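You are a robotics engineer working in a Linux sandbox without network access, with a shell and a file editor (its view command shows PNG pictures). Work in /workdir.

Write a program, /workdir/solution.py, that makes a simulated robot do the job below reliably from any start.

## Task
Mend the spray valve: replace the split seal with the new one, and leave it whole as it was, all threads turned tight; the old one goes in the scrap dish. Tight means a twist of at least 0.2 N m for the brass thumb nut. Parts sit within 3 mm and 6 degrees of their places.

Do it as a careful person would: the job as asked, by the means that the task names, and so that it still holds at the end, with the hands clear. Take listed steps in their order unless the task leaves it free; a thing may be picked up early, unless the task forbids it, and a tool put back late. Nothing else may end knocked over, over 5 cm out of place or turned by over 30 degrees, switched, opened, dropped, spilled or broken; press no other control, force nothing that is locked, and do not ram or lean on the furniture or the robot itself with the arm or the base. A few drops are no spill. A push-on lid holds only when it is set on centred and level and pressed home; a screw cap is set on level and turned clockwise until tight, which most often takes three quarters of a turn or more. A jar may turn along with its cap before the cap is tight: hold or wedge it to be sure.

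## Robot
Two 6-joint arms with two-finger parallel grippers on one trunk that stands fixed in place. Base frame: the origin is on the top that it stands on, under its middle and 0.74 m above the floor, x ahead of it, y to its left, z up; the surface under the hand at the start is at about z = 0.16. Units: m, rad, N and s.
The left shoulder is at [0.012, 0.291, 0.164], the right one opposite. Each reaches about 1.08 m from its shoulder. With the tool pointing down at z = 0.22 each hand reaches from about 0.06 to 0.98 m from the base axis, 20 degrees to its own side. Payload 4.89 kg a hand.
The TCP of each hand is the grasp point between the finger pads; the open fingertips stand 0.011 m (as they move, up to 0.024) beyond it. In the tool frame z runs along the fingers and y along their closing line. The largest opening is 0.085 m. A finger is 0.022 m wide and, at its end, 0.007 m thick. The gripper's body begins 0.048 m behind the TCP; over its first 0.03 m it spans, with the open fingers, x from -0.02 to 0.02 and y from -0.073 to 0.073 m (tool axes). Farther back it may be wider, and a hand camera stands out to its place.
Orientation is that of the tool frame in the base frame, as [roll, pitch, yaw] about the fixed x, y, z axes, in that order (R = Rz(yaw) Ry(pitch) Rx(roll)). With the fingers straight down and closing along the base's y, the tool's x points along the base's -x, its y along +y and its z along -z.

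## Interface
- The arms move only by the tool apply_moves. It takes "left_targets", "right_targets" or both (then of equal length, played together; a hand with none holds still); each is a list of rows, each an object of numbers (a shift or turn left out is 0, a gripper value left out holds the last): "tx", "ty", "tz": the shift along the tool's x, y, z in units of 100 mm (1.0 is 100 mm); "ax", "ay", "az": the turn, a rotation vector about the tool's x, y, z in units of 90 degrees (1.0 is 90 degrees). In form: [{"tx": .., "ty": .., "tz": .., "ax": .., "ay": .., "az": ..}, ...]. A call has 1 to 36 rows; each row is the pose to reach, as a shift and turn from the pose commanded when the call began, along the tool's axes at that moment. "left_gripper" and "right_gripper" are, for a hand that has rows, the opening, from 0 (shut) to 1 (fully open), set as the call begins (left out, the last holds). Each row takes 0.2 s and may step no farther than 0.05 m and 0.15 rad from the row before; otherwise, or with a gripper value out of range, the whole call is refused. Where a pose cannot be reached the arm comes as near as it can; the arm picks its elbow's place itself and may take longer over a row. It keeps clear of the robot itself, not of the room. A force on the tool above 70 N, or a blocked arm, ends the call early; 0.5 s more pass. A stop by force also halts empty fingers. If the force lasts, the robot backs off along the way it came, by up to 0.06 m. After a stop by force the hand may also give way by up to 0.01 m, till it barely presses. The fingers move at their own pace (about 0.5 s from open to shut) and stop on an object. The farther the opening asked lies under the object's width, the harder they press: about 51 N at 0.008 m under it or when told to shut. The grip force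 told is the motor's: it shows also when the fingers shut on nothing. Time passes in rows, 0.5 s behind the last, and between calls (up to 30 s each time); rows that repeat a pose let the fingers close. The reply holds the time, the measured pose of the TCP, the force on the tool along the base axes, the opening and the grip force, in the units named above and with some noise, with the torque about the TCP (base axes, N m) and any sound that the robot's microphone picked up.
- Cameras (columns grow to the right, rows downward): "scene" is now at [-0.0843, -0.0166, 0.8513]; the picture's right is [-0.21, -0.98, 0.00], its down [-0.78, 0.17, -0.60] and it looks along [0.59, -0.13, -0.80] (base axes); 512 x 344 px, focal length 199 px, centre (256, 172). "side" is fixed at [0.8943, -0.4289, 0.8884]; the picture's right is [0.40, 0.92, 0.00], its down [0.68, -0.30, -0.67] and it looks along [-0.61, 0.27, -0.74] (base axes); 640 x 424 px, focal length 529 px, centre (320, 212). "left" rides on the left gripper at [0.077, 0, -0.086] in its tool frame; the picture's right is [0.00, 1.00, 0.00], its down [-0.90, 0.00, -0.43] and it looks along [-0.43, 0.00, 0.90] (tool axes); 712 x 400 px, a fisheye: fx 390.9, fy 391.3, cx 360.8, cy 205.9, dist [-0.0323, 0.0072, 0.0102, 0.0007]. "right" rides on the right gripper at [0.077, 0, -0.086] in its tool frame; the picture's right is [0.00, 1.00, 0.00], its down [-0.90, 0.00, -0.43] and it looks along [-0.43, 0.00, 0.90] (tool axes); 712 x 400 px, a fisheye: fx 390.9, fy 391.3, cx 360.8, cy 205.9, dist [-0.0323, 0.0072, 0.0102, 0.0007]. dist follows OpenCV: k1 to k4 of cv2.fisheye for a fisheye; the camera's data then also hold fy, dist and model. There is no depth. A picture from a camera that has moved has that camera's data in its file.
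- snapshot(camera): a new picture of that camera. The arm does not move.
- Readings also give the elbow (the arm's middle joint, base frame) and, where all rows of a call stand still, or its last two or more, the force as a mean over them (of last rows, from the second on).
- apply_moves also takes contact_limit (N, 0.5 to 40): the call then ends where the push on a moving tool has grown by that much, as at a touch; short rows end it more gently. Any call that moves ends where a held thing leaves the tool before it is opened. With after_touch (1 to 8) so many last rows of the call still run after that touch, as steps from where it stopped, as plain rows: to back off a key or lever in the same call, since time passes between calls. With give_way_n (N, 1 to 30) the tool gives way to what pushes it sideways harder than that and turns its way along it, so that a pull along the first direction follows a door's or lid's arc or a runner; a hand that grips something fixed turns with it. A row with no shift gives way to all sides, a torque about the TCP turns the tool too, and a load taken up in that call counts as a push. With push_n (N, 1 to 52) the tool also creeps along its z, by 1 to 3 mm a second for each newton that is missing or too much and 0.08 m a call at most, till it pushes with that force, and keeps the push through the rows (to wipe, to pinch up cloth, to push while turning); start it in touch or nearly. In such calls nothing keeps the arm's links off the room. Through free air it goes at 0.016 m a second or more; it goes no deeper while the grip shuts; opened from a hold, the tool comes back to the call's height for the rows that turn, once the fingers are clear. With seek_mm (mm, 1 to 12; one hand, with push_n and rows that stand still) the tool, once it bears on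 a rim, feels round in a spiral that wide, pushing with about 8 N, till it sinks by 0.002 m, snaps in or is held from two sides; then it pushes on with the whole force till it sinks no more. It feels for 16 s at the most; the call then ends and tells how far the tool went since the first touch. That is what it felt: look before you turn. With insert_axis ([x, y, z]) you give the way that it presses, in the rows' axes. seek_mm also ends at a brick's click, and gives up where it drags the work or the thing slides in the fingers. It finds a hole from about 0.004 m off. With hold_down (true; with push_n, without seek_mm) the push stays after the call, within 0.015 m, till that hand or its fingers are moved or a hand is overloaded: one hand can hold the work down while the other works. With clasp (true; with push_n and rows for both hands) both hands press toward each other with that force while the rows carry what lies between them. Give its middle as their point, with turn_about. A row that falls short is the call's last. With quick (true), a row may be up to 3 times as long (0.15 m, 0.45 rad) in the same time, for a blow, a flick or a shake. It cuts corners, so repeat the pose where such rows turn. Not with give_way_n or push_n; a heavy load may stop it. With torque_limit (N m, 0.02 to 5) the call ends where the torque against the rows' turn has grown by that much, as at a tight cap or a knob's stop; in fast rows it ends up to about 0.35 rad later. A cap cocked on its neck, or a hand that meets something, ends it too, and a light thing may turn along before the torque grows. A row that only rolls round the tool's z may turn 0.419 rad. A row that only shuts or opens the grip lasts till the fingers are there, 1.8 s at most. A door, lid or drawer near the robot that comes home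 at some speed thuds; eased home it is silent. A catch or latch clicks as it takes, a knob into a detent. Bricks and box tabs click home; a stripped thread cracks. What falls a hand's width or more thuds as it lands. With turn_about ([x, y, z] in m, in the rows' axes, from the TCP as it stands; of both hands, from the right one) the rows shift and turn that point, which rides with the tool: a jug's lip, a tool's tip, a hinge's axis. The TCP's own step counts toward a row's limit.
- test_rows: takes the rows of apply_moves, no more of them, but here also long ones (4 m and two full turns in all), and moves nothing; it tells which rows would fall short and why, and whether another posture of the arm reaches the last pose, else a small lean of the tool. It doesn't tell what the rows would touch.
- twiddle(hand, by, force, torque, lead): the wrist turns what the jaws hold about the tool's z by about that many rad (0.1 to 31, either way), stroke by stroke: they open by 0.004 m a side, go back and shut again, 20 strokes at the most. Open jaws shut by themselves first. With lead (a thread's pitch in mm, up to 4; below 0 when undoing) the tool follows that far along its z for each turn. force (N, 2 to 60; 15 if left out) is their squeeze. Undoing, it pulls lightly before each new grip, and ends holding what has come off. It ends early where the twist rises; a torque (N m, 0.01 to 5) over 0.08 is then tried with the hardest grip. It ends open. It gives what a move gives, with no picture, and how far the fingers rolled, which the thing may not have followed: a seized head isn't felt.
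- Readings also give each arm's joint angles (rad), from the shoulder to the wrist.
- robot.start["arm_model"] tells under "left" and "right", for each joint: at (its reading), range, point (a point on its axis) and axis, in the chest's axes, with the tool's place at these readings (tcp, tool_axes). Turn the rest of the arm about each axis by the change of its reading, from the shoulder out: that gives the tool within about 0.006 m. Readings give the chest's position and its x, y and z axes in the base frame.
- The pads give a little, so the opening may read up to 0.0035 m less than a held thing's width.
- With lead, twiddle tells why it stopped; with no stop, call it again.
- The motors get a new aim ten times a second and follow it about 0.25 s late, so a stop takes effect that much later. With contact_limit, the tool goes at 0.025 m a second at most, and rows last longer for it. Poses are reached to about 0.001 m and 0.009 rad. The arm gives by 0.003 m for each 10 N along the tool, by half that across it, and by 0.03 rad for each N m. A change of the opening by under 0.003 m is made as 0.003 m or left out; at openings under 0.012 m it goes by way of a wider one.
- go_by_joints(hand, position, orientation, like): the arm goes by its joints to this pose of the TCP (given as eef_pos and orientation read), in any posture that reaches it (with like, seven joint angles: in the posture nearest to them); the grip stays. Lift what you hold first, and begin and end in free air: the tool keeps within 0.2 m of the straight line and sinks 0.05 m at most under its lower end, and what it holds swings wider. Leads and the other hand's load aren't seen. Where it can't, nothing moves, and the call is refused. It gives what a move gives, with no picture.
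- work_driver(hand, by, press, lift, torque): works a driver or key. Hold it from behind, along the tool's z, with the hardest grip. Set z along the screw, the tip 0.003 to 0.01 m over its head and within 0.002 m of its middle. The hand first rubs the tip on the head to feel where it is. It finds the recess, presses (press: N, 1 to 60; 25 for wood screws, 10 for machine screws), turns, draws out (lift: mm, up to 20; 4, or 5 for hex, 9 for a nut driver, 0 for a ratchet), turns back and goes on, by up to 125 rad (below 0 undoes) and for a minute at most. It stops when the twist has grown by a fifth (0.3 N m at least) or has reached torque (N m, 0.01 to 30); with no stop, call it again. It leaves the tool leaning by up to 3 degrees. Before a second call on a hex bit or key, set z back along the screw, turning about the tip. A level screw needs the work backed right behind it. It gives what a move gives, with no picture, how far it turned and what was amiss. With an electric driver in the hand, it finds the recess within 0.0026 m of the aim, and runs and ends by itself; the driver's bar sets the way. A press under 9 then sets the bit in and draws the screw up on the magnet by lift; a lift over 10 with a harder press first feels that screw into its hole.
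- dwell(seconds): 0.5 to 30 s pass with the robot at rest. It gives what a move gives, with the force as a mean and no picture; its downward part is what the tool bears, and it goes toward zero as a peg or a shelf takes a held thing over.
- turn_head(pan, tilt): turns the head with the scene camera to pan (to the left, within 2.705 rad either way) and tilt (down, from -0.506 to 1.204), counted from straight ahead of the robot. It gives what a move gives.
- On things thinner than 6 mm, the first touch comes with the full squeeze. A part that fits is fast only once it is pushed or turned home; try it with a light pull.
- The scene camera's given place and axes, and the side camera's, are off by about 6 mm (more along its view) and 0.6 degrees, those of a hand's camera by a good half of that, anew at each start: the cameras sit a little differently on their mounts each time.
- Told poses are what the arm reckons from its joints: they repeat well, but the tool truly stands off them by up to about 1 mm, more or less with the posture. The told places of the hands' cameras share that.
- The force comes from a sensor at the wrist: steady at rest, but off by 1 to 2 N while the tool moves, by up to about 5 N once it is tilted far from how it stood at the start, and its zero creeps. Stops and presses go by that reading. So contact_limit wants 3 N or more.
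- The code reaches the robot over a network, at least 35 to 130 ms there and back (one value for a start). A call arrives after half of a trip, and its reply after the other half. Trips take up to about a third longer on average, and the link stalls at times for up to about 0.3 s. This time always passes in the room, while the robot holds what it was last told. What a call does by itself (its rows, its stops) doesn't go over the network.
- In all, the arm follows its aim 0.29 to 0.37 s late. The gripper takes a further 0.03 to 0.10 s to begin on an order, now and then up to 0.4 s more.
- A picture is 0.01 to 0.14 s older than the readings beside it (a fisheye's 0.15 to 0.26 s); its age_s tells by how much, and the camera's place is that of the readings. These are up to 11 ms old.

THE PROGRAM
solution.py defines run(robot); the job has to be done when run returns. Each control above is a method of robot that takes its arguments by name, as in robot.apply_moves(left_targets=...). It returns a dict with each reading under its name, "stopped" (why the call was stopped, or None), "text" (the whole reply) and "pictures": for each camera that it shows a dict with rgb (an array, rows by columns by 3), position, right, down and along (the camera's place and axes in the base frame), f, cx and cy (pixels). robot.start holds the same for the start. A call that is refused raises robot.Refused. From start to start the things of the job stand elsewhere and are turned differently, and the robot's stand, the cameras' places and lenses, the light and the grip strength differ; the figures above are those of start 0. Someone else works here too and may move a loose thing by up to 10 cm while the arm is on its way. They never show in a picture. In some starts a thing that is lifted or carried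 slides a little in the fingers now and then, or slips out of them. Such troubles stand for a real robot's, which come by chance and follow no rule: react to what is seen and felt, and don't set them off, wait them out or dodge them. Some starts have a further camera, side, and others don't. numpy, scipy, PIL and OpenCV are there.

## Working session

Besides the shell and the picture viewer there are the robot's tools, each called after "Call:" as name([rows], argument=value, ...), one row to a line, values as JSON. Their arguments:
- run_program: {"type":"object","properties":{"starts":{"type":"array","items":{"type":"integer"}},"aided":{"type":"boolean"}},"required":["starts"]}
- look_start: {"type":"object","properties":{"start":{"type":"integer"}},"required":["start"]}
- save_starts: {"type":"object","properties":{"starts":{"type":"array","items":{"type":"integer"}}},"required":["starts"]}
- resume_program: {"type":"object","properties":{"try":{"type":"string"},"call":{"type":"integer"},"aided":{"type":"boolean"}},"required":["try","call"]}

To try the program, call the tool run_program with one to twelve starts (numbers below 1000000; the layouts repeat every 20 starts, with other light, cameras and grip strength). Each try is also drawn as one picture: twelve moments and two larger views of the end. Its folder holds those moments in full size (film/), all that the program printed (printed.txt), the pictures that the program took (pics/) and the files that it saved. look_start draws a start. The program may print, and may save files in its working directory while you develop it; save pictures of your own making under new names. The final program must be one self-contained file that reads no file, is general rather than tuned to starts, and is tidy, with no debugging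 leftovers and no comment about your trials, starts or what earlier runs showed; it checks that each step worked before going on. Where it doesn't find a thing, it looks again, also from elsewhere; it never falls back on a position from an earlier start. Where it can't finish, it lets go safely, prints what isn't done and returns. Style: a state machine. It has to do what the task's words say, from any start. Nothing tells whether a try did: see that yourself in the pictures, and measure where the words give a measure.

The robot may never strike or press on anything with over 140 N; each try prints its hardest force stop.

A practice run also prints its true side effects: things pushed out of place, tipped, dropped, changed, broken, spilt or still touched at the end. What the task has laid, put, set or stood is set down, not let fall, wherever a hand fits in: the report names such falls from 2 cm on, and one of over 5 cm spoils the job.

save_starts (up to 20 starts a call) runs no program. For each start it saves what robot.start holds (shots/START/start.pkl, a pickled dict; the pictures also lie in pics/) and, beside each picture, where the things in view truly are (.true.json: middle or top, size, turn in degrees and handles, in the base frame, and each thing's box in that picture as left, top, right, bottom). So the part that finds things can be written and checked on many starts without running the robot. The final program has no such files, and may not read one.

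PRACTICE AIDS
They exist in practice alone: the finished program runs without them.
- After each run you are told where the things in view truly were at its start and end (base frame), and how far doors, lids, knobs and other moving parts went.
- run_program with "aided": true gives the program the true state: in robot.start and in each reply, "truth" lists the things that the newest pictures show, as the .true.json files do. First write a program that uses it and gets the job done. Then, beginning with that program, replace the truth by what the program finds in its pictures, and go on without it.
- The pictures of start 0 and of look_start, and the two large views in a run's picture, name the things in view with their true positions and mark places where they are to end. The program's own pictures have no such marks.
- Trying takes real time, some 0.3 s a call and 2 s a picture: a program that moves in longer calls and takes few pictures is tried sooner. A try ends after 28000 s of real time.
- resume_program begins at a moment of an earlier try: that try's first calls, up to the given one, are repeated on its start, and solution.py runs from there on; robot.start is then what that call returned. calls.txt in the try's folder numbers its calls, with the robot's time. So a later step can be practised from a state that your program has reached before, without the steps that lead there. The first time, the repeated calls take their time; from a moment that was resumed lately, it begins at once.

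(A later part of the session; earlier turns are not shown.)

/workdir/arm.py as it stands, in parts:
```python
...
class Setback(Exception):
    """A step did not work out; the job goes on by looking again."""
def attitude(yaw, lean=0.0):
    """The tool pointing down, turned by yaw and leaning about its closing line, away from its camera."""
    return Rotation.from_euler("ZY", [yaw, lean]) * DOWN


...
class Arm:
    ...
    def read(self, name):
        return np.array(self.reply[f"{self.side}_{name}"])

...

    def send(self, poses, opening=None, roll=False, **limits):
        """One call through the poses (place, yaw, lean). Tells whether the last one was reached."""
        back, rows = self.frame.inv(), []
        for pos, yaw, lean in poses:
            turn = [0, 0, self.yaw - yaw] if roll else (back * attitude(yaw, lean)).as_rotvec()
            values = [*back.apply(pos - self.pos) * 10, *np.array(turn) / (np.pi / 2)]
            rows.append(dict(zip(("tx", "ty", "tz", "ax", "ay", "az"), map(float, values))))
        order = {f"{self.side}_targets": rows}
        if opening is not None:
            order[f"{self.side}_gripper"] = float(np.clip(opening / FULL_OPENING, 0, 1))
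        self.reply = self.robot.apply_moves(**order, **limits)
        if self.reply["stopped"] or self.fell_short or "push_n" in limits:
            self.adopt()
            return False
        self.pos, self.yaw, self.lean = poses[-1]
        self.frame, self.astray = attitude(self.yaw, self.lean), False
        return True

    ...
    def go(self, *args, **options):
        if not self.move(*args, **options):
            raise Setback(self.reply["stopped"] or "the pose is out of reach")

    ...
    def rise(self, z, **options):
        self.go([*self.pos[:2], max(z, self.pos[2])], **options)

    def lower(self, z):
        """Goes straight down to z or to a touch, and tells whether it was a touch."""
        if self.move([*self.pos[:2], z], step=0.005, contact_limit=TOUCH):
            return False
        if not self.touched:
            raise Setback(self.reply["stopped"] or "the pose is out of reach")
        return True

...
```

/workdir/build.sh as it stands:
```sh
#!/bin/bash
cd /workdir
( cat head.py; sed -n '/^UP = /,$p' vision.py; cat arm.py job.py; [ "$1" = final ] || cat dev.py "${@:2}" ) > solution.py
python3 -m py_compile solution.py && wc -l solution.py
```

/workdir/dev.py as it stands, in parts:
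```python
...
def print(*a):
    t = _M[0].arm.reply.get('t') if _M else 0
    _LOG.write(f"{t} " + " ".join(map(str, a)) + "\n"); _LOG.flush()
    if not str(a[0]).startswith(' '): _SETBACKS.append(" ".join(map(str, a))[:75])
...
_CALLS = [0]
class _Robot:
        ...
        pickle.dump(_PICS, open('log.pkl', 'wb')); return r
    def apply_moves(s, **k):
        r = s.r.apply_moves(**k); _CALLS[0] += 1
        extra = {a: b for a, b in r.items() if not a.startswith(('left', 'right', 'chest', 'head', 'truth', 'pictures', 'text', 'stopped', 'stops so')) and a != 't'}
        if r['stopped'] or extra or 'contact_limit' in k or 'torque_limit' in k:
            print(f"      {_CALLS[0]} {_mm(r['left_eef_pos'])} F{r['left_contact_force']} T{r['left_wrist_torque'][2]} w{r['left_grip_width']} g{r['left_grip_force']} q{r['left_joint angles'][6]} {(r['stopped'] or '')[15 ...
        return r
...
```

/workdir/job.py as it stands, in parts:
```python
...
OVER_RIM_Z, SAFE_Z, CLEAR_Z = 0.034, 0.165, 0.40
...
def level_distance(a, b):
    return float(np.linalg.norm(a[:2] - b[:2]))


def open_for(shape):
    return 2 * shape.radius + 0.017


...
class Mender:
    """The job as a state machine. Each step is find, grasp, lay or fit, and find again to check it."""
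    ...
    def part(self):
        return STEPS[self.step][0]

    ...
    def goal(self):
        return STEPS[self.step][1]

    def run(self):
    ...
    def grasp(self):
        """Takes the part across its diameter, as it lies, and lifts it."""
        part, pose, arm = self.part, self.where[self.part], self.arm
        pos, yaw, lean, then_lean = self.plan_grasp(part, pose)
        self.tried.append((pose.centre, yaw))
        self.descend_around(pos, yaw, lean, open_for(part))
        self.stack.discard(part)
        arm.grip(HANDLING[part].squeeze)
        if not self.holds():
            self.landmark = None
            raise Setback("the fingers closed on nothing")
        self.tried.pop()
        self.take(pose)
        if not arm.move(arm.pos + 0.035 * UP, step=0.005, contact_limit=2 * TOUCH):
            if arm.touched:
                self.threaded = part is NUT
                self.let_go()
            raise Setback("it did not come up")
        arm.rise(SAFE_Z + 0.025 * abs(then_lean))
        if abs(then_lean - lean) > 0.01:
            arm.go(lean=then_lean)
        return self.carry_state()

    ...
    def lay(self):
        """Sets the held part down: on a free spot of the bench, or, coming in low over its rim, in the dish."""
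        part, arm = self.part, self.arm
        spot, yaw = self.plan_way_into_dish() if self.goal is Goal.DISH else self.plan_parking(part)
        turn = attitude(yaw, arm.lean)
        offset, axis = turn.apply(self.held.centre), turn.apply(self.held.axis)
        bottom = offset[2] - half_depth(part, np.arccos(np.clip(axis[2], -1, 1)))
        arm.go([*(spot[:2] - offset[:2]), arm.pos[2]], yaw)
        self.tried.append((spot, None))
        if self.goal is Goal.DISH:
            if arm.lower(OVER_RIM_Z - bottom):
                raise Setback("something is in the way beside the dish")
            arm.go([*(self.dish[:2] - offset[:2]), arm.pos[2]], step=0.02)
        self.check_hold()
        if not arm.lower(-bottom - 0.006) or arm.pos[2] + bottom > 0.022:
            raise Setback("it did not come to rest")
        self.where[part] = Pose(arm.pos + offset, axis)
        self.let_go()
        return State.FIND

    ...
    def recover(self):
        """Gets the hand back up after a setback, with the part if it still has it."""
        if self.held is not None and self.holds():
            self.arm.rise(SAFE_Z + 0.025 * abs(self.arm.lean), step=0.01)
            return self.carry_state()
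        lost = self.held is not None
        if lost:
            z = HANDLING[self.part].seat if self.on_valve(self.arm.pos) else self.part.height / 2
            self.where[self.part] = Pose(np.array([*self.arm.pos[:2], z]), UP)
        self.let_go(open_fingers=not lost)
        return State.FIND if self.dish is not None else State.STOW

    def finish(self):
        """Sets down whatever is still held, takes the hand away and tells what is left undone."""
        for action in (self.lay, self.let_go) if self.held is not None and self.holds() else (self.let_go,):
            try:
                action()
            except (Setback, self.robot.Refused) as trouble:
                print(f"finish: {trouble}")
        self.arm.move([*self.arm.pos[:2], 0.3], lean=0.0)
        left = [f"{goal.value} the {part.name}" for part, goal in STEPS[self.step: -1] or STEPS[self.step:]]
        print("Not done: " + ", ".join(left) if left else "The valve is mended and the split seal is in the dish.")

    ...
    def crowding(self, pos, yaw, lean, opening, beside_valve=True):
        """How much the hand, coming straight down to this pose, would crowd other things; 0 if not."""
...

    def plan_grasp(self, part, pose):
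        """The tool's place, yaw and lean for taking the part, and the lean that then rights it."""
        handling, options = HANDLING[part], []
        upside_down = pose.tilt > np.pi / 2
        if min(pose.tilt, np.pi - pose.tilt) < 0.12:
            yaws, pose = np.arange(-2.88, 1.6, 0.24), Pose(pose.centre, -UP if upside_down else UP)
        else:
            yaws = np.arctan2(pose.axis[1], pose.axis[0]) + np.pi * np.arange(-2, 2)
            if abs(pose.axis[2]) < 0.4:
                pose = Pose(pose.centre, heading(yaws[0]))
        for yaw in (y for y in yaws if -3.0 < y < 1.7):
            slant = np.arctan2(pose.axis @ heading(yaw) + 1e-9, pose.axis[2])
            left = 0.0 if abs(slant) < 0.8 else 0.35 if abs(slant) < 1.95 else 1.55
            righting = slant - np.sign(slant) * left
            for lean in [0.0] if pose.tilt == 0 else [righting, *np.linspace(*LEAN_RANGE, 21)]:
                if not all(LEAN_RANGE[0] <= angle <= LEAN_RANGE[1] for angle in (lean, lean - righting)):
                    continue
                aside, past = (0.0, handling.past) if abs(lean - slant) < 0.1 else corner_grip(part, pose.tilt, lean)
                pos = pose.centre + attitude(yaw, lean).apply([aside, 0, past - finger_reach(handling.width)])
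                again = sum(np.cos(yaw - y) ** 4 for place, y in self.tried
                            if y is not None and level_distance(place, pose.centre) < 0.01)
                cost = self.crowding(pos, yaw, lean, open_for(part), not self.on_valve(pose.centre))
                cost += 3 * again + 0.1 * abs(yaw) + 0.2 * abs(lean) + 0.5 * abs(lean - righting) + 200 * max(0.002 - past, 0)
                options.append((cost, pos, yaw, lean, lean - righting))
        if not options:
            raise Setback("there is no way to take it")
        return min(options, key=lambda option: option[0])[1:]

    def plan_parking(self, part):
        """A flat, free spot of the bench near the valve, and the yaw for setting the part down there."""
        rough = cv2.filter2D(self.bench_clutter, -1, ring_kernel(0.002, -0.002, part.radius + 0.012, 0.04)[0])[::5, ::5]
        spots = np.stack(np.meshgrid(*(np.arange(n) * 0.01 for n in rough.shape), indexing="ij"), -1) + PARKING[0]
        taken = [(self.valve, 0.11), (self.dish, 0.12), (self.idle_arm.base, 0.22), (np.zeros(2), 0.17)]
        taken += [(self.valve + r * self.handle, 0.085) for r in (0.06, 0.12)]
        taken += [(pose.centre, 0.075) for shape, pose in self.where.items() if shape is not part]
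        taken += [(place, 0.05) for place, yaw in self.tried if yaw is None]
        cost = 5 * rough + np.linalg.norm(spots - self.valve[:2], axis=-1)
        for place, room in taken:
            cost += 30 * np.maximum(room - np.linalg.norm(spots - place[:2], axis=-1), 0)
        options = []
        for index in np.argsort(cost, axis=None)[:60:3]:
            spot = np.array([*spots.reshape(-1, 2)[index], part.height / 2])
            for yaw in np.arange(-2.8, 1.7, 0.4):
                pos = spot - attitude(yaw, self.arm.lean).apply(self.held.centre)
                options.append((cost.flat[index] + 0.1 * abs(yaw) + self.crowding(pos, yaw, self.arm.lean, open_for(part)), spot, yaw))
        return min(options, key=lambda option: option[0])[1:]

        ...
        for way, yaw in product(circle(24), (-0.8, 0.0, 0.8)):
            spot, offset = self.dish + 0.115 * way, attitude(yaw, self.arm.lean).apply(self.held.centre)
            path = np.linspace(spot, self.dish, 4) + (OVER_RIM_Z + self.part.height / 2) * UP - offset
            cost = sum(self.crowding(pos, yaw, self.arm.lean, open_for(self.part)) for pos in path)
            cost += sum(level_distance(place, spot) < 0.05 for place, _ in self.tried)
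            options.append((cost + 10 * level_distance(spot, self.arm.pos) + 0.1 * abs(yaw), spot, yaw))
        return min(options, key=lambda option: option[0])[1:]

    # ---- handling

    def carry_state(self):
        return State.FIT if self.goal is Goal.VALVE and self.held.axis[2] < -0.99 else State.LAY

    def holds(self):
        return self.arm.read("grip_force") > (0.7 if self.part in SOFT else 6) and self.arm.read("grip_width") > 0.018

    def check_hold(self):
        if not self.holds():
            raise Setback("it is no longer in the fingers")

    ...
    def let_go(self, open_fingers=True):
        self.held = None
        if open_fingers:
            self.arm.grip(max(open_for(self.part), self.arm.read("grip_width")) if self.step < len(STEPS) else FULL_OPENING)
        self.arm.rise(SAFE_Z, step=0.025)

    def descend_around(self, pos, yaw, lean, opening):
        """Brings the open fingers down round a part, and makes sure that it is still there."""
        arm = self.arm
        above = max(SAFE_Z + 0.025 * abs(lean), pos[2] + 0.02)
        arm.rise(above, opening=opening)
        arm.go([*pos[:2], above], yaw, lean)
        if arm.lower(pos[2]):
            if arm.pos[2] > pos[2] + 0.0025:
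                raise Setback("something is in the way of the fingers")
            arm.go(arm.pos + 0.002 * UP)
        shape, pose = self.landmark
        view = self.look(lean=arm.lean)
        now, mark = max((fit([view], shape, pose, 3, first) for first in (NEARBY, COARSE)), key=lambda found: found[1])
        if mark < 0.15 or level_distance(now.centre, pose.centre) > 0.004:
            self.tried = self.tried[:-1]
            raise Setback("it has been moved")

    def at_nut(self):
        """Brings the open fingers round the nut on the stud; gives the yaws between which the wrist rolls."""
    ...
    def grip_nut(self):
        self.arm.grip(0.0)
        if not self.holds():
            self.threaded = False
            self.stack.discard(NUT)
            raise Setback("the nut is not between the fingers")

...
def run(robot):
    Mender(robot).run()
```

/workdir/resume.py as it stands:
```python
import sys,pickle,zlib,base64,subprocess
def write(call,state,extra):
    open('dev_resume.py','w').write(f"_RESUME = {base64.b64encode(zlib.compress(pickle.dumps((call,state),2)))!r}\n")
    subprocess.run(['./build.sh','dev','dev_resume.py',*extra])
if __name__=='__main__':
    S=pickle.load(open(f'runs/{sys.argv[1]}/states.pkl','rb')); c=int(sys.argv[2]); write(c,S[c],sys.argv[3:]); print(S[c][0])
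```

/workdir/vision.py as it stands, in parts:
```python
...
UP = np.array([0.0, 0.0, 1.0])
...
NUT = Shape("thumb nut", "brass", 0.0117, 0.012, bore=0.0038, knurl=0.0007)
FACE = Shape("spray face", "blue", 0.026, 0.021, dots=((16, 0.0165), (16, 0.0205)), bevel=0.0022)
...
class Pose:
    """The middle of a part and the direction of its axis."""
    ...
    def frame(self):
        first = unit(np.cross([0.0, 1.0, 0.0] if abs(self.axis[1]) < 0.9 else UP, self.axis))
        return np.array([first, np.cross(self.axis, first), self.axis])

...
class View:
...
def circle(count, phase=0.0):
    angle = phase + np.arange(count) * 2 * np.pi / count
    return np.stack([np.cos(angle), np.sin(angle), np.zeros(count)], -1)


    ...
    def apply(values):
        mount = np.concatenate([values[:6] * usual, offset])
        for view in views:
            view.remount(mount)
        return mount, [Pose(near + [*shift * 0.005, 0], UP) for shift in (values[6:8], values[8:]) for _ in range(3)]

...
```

```bash
cd /workdir; grep -v "all rows\|reachable" runs/022_start14/log.txt | cut -c1-260 | head -70; sed -n 1,4p runs/022_start14/log.txt
```

```text
234.2   0.158 -0.085 yaw -2.4 lean -0.72: every row is in reach ['every row is in reach', 'pictures'] 0.1
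234.2   0.158 -0.085 yaw -2.4 lean -0.4: every row is in reach ['every row is in reach', 'pictures'] 0.1
234.2   0.158 -0.085 yaw -2.4 lean 0.0: every row is in reach ['every row is in reach', 'pictures'] 0.1
234.2   0.158 -0.085 yaw -2.4 lean 0.87: every row is in reach ['every row is in reach', 'pictures'] 0.1
234.2   0.158 -0.085 yaw -1.2 lean -0.72: every row is in reach ['every row is in reach', 'pictures'] 0.1
234.2   0.158 -0.085 yaw -1.2 lean -0.4: every row is in reach ['every row is in reach', 'pictures'] 0.1
234.2   0.158 -0.085 yaw -1.2 lean 0.0: every row is in reach ['every row is in reach', 'pictures'] 0.2
234.2   0.158 -0.085 yaw -1.2 lean 0.87: every row is in reach ['every row is in reach', 'pictures'] 0.1
234.2   0.158 -0.085 yaw 0.0 lean -0.72: left hand would fall short: row 1, 2 (row 1: the arm would meet the robot's body; short by 0.006 m and 0.035 rad; no clear posture reaches the last pose from here; it does with the tool turned by [0.0, 0.262, 0 ['left h
234.2   0.158 -0.085 yaw 0.0 lean -0.4: every row is in reach ['every row is in reach', 'pictures'] 0.1
234.2   0.158 -0.085 yaw 0.0 lean 0.0: every row is in reach ['every row is in reach', 'pictures'] 0.2
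234.2   0.158 -0.085 yaw 0.0 lean 0.87: every row is in reach ['every row is in reach', 'pictures'] 0.1
234.2   0.158 -0.085 yaw 0.4 lean -0.72: left hand would fall short: row 2 (row 2: the arm would meet the robot's body; short by 0.113 m and 0.0 rad; no clear posture reaches the last pose from here; it does with the tool turned by [-0.105, 0.244, 0.0 ['left h
234.2   0.158 -0.085 yaw 0.4 lean -0.4: every row is in reach ['every row is in reach', 'pictures'] 0.1
234.2   0.158 -0.085 yaw 0.4 lean 0.0: every row is in reach ['every row is in reach', 'pictures'] 0.1
234.2   0.158 -0.085 yaw 0.4 lean 0.87: every row is in reach ['every row is in reach', 'pictures'] 0.1
234.2   0.158 -0.085 yaw 1.4 lean -0.72: every row is in reach ['every row is in reach', 'pictures'] 0.1
234.2   0.158 -0.085 yaw 1.4 lean -0.4: every row is in reach ['every row is in reach', 'pictures'] 0.1
234.2   0.158 -0.085 yaw 1.4 lean 0.0: every row is in reach ['every row is in reach', 'pictures'] 0.1
234.2   0.158 -0.085 yaw 1.4 lean 0.87: every row is in reach ['every row is in reach', 'pictures'] 0.1
234.2   0.24 0.245 yaw -2.4 lean -0.72: every row is in reach ['every row is in reach', 'pictures'] 0.1
234.2   0.24 0.245 yaw -2.4 lean -0.4: every row is in reach ['every row is in reach', 'pictures'] 0.1
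234.2   0.24 0.245 yaw -2.4 lean 0.0: every row is in reach ['every row is in reach', 'pictures'] 0.1
234.2   0.24 0.245 yaw -2.4 lean 0.87: every row is in reach ['every row is in reach', 'pictures'] 0.1
234.2   0.24 0.245 yaw -1.2 lean -0.72: left hand would fall short: row 1, 2 (row 1: the arm would meet the robot's body; short by 0.052 m and 0.297 rad; no clear posture reaches the last pose from here; it does with the tool turned by [0.244, 0.401, ['left ha
234.2   0.24 0.245 yaw -1.2 lean -0.4: left hand would fall short: row 2 (row 2: the arm would meet the robot's body; short by 0.133 m and 0.0 rad; no clear posture reaches the last pose from here; it does with the tool turned by [0.227, -0.087, 0.0 ['left han
234.2   0.24 0.245 yaw -1.2 lean 0.0: every row is in reach ['every row is in reach', 'pictures'] 0.1
234.2   0.24 0.245 yaw -1.2 lean 0.87: every row is in reach ['every row is in reach', 'pictures'] 0.1
234.2   0.24 0.245 yaw 0.0 lean -0.72: left hand would fall short: row 1, 2 (row 1: the arm would meet the robot's body; short by 0.003 m and 0.0 rad; no clear posture reaches the last pose from here; it does with the tool turned by [0.0, 0.262, 0.0 ['left han
234.2   0.24 0.245 yaw 0.0 lean -0.4: left hand would fall short: row 2 (row 2: the arm would meet the robot's body; short by 0.092 m and 0.0 rad; another posture of the arm reaches the last pose) ['left hand would fall short', 'pictures'] 0.1
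234.2   0.24 0.245 yaw 0.0 lean 0.0: every row is in reach ['every row is in reach', 'pictures'] 0.1
234.2   0.24 0.245 yaw 0.0 lean 0.87: every row is in reach ['every row is in reach', 'pictures'] 0.1
234.2   0.24 0.245 yaw 0.4 lean -0.72: left hand would fall short: row 2 (row 2: the arm would meet the robot's body; short by 0.087 m and 0.0 rad; another posture of the arm reaches the last pose) ['left hand would fall short', 'pictures'] 0.1
234.2   0.24 0.245 yaw 0.4 lean -0.4: left hand would fall short: row 2 (row 2: the arm would meet the robot's body; short by 0.053 m and 0.0 rad; another posture of the arm reaches the last pose) ['left hand would fall short', 'pictures'] 0.1
234.2   0.24 0.245 yaw 0.4 lean 0.0: every row is in reach ['every row is in reach', 'pictures'] 0.1
234.2   0.24 0.245 yaw 0.4 lean 0.87: every row is in reach ['every row is in reach', 'pictures'] 0.1
234.2   0.24 0.245 yaw 1.4 lean -0.72: every row is in reach ['every row is in reach', 'pictures'] 0.1
234.2   0.24 0.245 yaw 1.4 lean -0.4: every row is in reach ['every row is in reach', 'pictures'] 0.1
234.2   0.24 0.245 yaw 1.4 lean 0.0: every row is in reach ['every row is in reach', 'pictures'] 0.1
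234.2   0.24 0.245 yaw 1.4 lean 0.87: left hand would fall short: row 1, 2 (row 1: the arm would meet the robot's body; short by 0.026 m and 0.157 rad; no clear posture reaches the last pose from here; it does with the tool turned by [-0.157, 0.157 ['left hand
234.2   0.25 0.11 yaw -2.4 lean -0.72: every row is in reach ['every row is in reach', 'pictures'] 0.1
234.2   0.25 0.11 yaw -2.4 lean -0.4: every row is in reach ['every row is in reach', 'pictures'] 0.1
234.2   0.25 0.11 yaw -2.4 lean 0.0: every row is in reach ['every row is in reach', 'pictures'] 0.1
234.2   0.25 0.11 yaw -2.4 lean 0.87: every row is in reach ['every row is in reach', 'pictures'] 0.1
234.2   0.25 0.11 yaw -1.2 lean -0.72: left hand would fall short: row 2 (row 2: the arm would meet the robot's body; short by 0.128 m and 0.0 rad; another posture of the arm reaches the last pose) ['left hand would fall short', 'pictures'] 0.1
234.2   0.25 0.11 yaw -1.2 lean -0.4: every row is in reach ['every row is in reach', 'pictures'] 0.1
234.2   0.25 0.11 yaw -1.2 lean 0.0: every row is in reach ['every row is in reach', 'pictures'] 0.1
234.2   0.25 0.11 yaw -1.2 lean 0.87: every row is in reach ['every row is in reach', 'pictures'] 0.1
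234.2   0.25 0.11 yaw 0.0 lean -0.72: every row is in reach ['every row is in reach', 'pictures'] 0.1
234.2   0.25 0.11 yaw 0.0 lean -0.4: every row is in reach ['every row is in reach', 'pictures'] 0.1
234.2   0.25 0.11 yaw 0.0 lean 0.0: every row is in reach ['every row is in reach', 'pictures'] 0.1
234.2   0.25 0.11 yaw 0.0 lean 0.87: every row is in reach ['every row is in reach', 'pictures'] 0.1
234.2   0.25 0.11 yaw 0.4 lean -0.72: every row is in reach ['every row is in reach', 'pictures'] 0.1
234.2   0.25 0.11 yaw 0.4 lean -0.4: every row is in reach ['every row is in reach', 'pictures'] 0.1
234.2   0.25 0.11 yaw 0.4 lean 0.0: every row is in reach ['every row is in reach', 'pictures'] 0.1
234.2   0.25 0.11 yaw 0.4 lean 0.87: every row is in reach ['every row is in reach', 'pictures'] 0.1
234.2   0.25 0.11 yaw 1.4 lean -0.72: every row is in reach ['every row is in reach', 'pictures'] 0.1
234.2   0.25 0.11 yaw 1.4 lean -0.4: every row is in reach ['every row is in reach', 'pictures'] 0.1
234.2   0.25 0.11 yaw 1.4 lean 0.0: every row is in reach ['every row is in reach', 'pictures'] 0.1
234.2   0.25 0.11 yaw 1.4 lean 0.87: left hand would fall short: row 2 (row 2: the arm would meet the robot's body; short by 0.045 m and 0.0 rad; no clear posture reaches the last pose from here; it does with the tool turned by [-0.035, -0.175, 0. ['left hand 
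234.2   0.13 -0.2 yaw -2.4 lean -0.72: every row is in reach ['every row is in reach', 'pictures'] 0.1
234.2   0.13 -0.2 yaw -2.4 lean -0.4: every row is in reach ['every row is in reach', 'pictures'] 0.1
234.2   0.13 -0.2 yaw -2.4 lean 0.0: every row is in reach ['every row is in reach', 'pictures'] 0.1
234.2   0.13 -0.2 yaw -2.4 lean 0.87: every row is in reach ['every row is in reach', 'pictures'] 0.1
234.2   0.13 -0.2 yaw -1.2 lean -0.72: every row is in reach ['every row is in reach', 'pictures'] 0.1
234.2   0.13 -0.2 yaw -1.2 lean -0.4: every row is in reach ['every row is in reach', 'pictures'] 0.1
234.2   0.13 -0.2 yaw -1.2 lean 0.0: every row is in reach ['every row is in reach', 'pictures'] 0.1
234.2   0.13 -0.2 yaw -1.2 lean 0.87: every row is in reach ['every row is in reach', 'pictures'] 0.1
234.2   0.13 -0.2 yaw 0.0 lean -0.72: every row is in reach ['every row is in reach', 'pictures'] 0.1
234.2   0.13 -0.2 yaw 0.0 lean -0.4: every row is in reach ['every row is in reach', 'pictures'] 0.1
234.2   0.158 -0.085 yaw -2.4 lean -0.72: every row is in reach ['every row is in reach', 'pictures'] 0.1
234.2   0.158 -0.085 yaw -2.4 lean -0.4: every row is in reach ['every row is in reach', 'pictures'] 0.1
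234.2   0.158 -0.085 yaw -2.4 lean 0.0: every row is in reach ['every row is in reach', 'pictures'] 0.1
234.2   0.158 -0.085 yaw -2.4 lean 0.87: every row is in reach ['every row is in reach', 'pictures'] 0.1
```

```bash
cd /workdir; python3 - <<'E'
import re
s=open('arm.py').read()
old=s[s.index('    def send(self'):s.index('        if opening is not None:')]
new='''    def order(self, poses, roll=False):
        """The rows for poses (place, yaw, lean); with roll, as plain turns round the tool's z."""
        back, rows = self.frame.inv(), []
        for pos, yaw, lean in poses:
            turn = [0, 0, self.yaw - yaw] if roll else (back * attitude(yaw, lean)).as_rotvec()
            values = [*back.apply(pos - self.pos) * 10, *np.array(turn) / (np.pi / 2)]
            rows.append(dict(zip(("tx", "ty", "tz", "ax", "ay", "az"), map(float, values))))
        return {f"{self.side}_targets": rows}

    def reaches(self, path):
        """Whether the arm can go from here straight from one of these poses to the next."""
        stops = [[*pos, yaw, lean] for pos, yaw, lean in [(self.pos, self.yaw, self.lean), *path]]
        steps = np.concatenate([np.linspace(a, b, 5)[1:] for a, b in zip(stops, stops[1:])])
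        return "every row is in reach" in self.robot.test_rows(**self.order([(p[:3], p[3], p[4]) for p in steps]))

    def send(self, poses, opening=None, roll=False, **limits):
        """One call through the poses. Tells whether the last one was reached."""
        order = self.order(poses, roll)
'''
s=s.replace(old,new)
open('arm.py','w').write(s)

s=open('job.py').read()
s=s.replace('''def open_for(shape):''','''def safe_height(lean):
    return SAFE_Z + 0.025 * abs(lean)


def open_for(shape):''')
s=s.replace("arm.rise(SAFE_Z + 0.025 * abs(then_lean))","arm.rise(safe_height(then_lean))")
s=s.replace("self.arm.rise(SAFE_Z + 0.025 * abs(self.arm.lean), step=0.01)","self.arm.rise(safe_height(self.arm.lean), step=0.01)")
s=s.replace("above = max(SAFE_Z + 0.025 * abs(lean), pos[2] + 0.02)","above = max(safe_height(lean), pos[2] + 0.02)")
s=s.replace('''        arm.go([*(spot[:2] - offset[:2]), arm.pos[2]], yaw)
        self.tried.append((spot, None))
''','''        self.tried.append((spot, None))
        arm.go([*(spot[:2] - offset[:2]), arm.pos[2]], yaw)
''')
s=s.replace('''        if self.held is not None and self.holds():
            self.arm.rise(safe''','''        if self.carries():
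            self.arm.rise(safe''')
old=s[s.index('        for action in (self.lay, self.let_go)'):s.index('        left = [f"{goal.value}')]
new='''        for set_down in (self.lay, lambda: self.arm.lower(0.0)):
            if self.carries():
                with suppress(Setback, self.robot.Refused):
                    set_down()
        with suppress(Setback, self.robot.Refused):
            self.let_go()
            self.arm.go([*self.arm.pos[:2], 0.3], lean=0.0)
'''
s=s.replace(old,new)
s=s.replace('''    def check_hold(self):''','''    def carries(self):
        return self.held is not None and self.holds()

    def check_hold(self):''')
s=s.replace('''                options.append((cost, pos, yaw, lean, lean - righting))
        if not options:
            raise Setback("there is no way to take it")
        return min(options, key=lambda option: option[0])[1:]
''','''                above = [*pos[:2], safe_height(lean)]
                path = [(above, yaw, lean), (pos, yaw, lean), (above, yaw, lean), (above, yaw, lean - righting)]
                options.append((cost, path, (pos, yaw, lean, lean - righting)))
        return self.best_in_reach(options)
''')
s=s.replace('''    def plan_grasp(self, part, pose):''','''    def best_in_reach(self, options):
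        """Of options (cost, path, plan), the cheapest plan whose path the arm can follow."""
        for _, path, plan in sorted(options, key=lambda option: option[0])[:80]:
            if self.arm.reaches(path):
                return plan
        raise Setback("the arm has no way there")

    def plan_grasp(self, part, pose):''')
old=s[s.index('        options = []\n        for index in np.argsort'):s.index('    # ---- handling')]
new='''        options, lean = [], self.arm.lean
        for index in np.argsort(cost, axis=None)[:60:3]:
            spot = np.array([*spots.reshape(-1, 2)[index], part.height / 2])
            for yaw in np.arange(-2.8, 1.7, 0.4):
                pos = spot - attitude(yaw, lean).apply(self.held.centre)
                path = [([*pos[:2], self.arm.pos[2]], yaw, lean), (pos, yaw, lean)]
                options.append((cost.flat[index] + 0.1 * abs(yaw) + self.crowding(pos, yaw, lean, open_for(part)), path, (spot, yaw)))
        return self.best_in_reach(options)

    def plan_way_into_dish(self):
        """A free spot beside the dish from which to carry the held part in, and the yaw for it."""
        options, lean = [], self.arm.lean
        for way, yaw in product(circle(24), (-0.8, 0.0, 0.8)):
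            spot, offset = self.dish + 0.115 * way, attitude(yaw, lean).apply(self.held.centre)
            places = np.linspace(spot, self.dish, 4) + (OVER_RIM_Z + self.part.height / 2) * UP - offset
            cost = sum(self.crowding(pos, yaw, lean, open_for(self.part)) for pos in places)
            cost += sum(level_distance(place, spot) < 0.05 for place, _ in self.tried)
            path = [(pos, yaw, lean) for pos in ([*places[0, :2], self.arm.pos[2]], places[0], places[-1])]
            options.append((cost + 10 * level_distance(spot, self.arm.pos) + 0.1 * abs(yaw), path, (spot, yaw)))
        return self.best_in_reach(options)

'''
s=s.replace(old,new)
open('job.py','w').write(s)

s=open('dev.py').read()
s=s.replace("    def apply_moves(s, **k):","""    def test_rows(s, **k):
        r = s.r.test_rows(**k); _CALLS[0] += 1
        if 'every row is in reach' not in r: print('      test', r['text'][:120])
        return r
    def apply_moves(s, **k):""")
open('dev.py','w').write(s)
E
tail -3 runs/022_start14/calls.txt
cat > hook.py <<'E'
_LIMIT = 2000
def _undo_test(m, n=40):
    arm = m.arm; m.step = 7; m.stack.discard(NUT)
    first, last = m.at_nut()
    arm.go(yaw=first + 1, rest=2); zero = arm.read("wrist_torque")[2]; m.grip_nut(); T = []
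    for _ in range(n):
        arm.go(yaw=arm.yaw + 0.04, rest=1); T.append(arm.read("wrist_torque")[2] - zero)
    print(" undo", np.round(T, 2)); m.let_go()
def _HOOK(m):
    lying = [True]
    ex = Mender.examine
    def examine(self, shape, near):
        pose, mark = ex(self, shape, near)
        if shape is FACE and lying[0]:
            lying[0] = False; pose = Pose(pose.centre, -pose.axis)
        return pose, mark
    Mender.examine = examine
    m.run()
    _undo_test(m)
E
python3 resume.py 017_start14 223 hook.py
```

```text
261 240.0 s test_rows
262 240.1 s test_rows
263 240.1 s test_rows
1356 solution.py
find
```

Call:
resume_program(try="017_start14", call=223, aided=true)

```text
start 14: the program ran to its end; ended at 869 s after 333 calls; force stops 0; side effects: none; picture: runs/023_start14/film.png
truly, at the start (base frame, m): clamped spray valve middle [0.261, -0.046, 0.059], turned -68.0 degrees; new seal middle [0.289, -0.286, 0.013], turned 138.0 degrees; spray face middle [0.281, -0.097, 0.1], turned -68.0 degrees; brass thumb nut middle [0.281, -0.097, 0.117], turned -68.0 degrees; spv scrap top [0.37, 0.144, 0.004], turned -88.0 degrees; spray valve leaflet middle [0.566, -0.024, 0.133], turned -84.0 degrees; spares board middle [0.321, -0.258, 0.004], turned -87.0 degrees; scrap dish middle [0.37, 0.144, 0.013], turned -88.0 degrees; green t-shirt middle [0.392, -0.777, 0.044], its own corners (two of the hem, then the upper outer ends) [[0.297, -0.787, 0.005], [0.402, -0.758, 0.002], [0.312, -0.907, 0.012], [0.322, -0.717, 0.001]], the middle of its top edge [0.503, -0.81, 0.005], 12% lying open
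truly, at the end (base frame, m): clamped spray valve middle [0.26, -0.047, 0.059], turned -68.0 degrees; new seal middle [0.281, -0.098, 0.095], turned 140.0 degrees; diffuser middle [0.28, -0.098, 0.104], turned -84.0 degrees; spray face middle [0.281, -0.098, 0.101], turned 19.0 degrees; brass thumb nut middle [0.28, -0.098, 0.117], turned -61.0 degrees; split seal middle [0.37, 0.145, 0.009], turned -72.0 degrees; spv scrap top [0.37, 0.144, 0.004], turned -88.0 degrees; spares board middle [0.321, -0.258, 0.004], turned -87.0 degrees; spray valve leaflet middle [0.566, -0.024, 0.133], turned -84.0 degrees; scrap dish middle [0.37, 0.144, 0.013], turned -88.0 degrees
lay (spray face): stopped in row 29 (left hand): the arm was blocked (forea | fit (spray face): it does not go over the stud | fit (spray face): it does not go over the stud | fit (spray face): it does not go over the stud | grasp (spray face): stopped in row 3 (left hand): the held thing left the t | grasp (thumb nut): it did not come up | twists [0.08 0.1  0.14 0.07 0.11 0.21 0.27 0.34 0.38] | The valve is mended and the split seal is in the dish.
```

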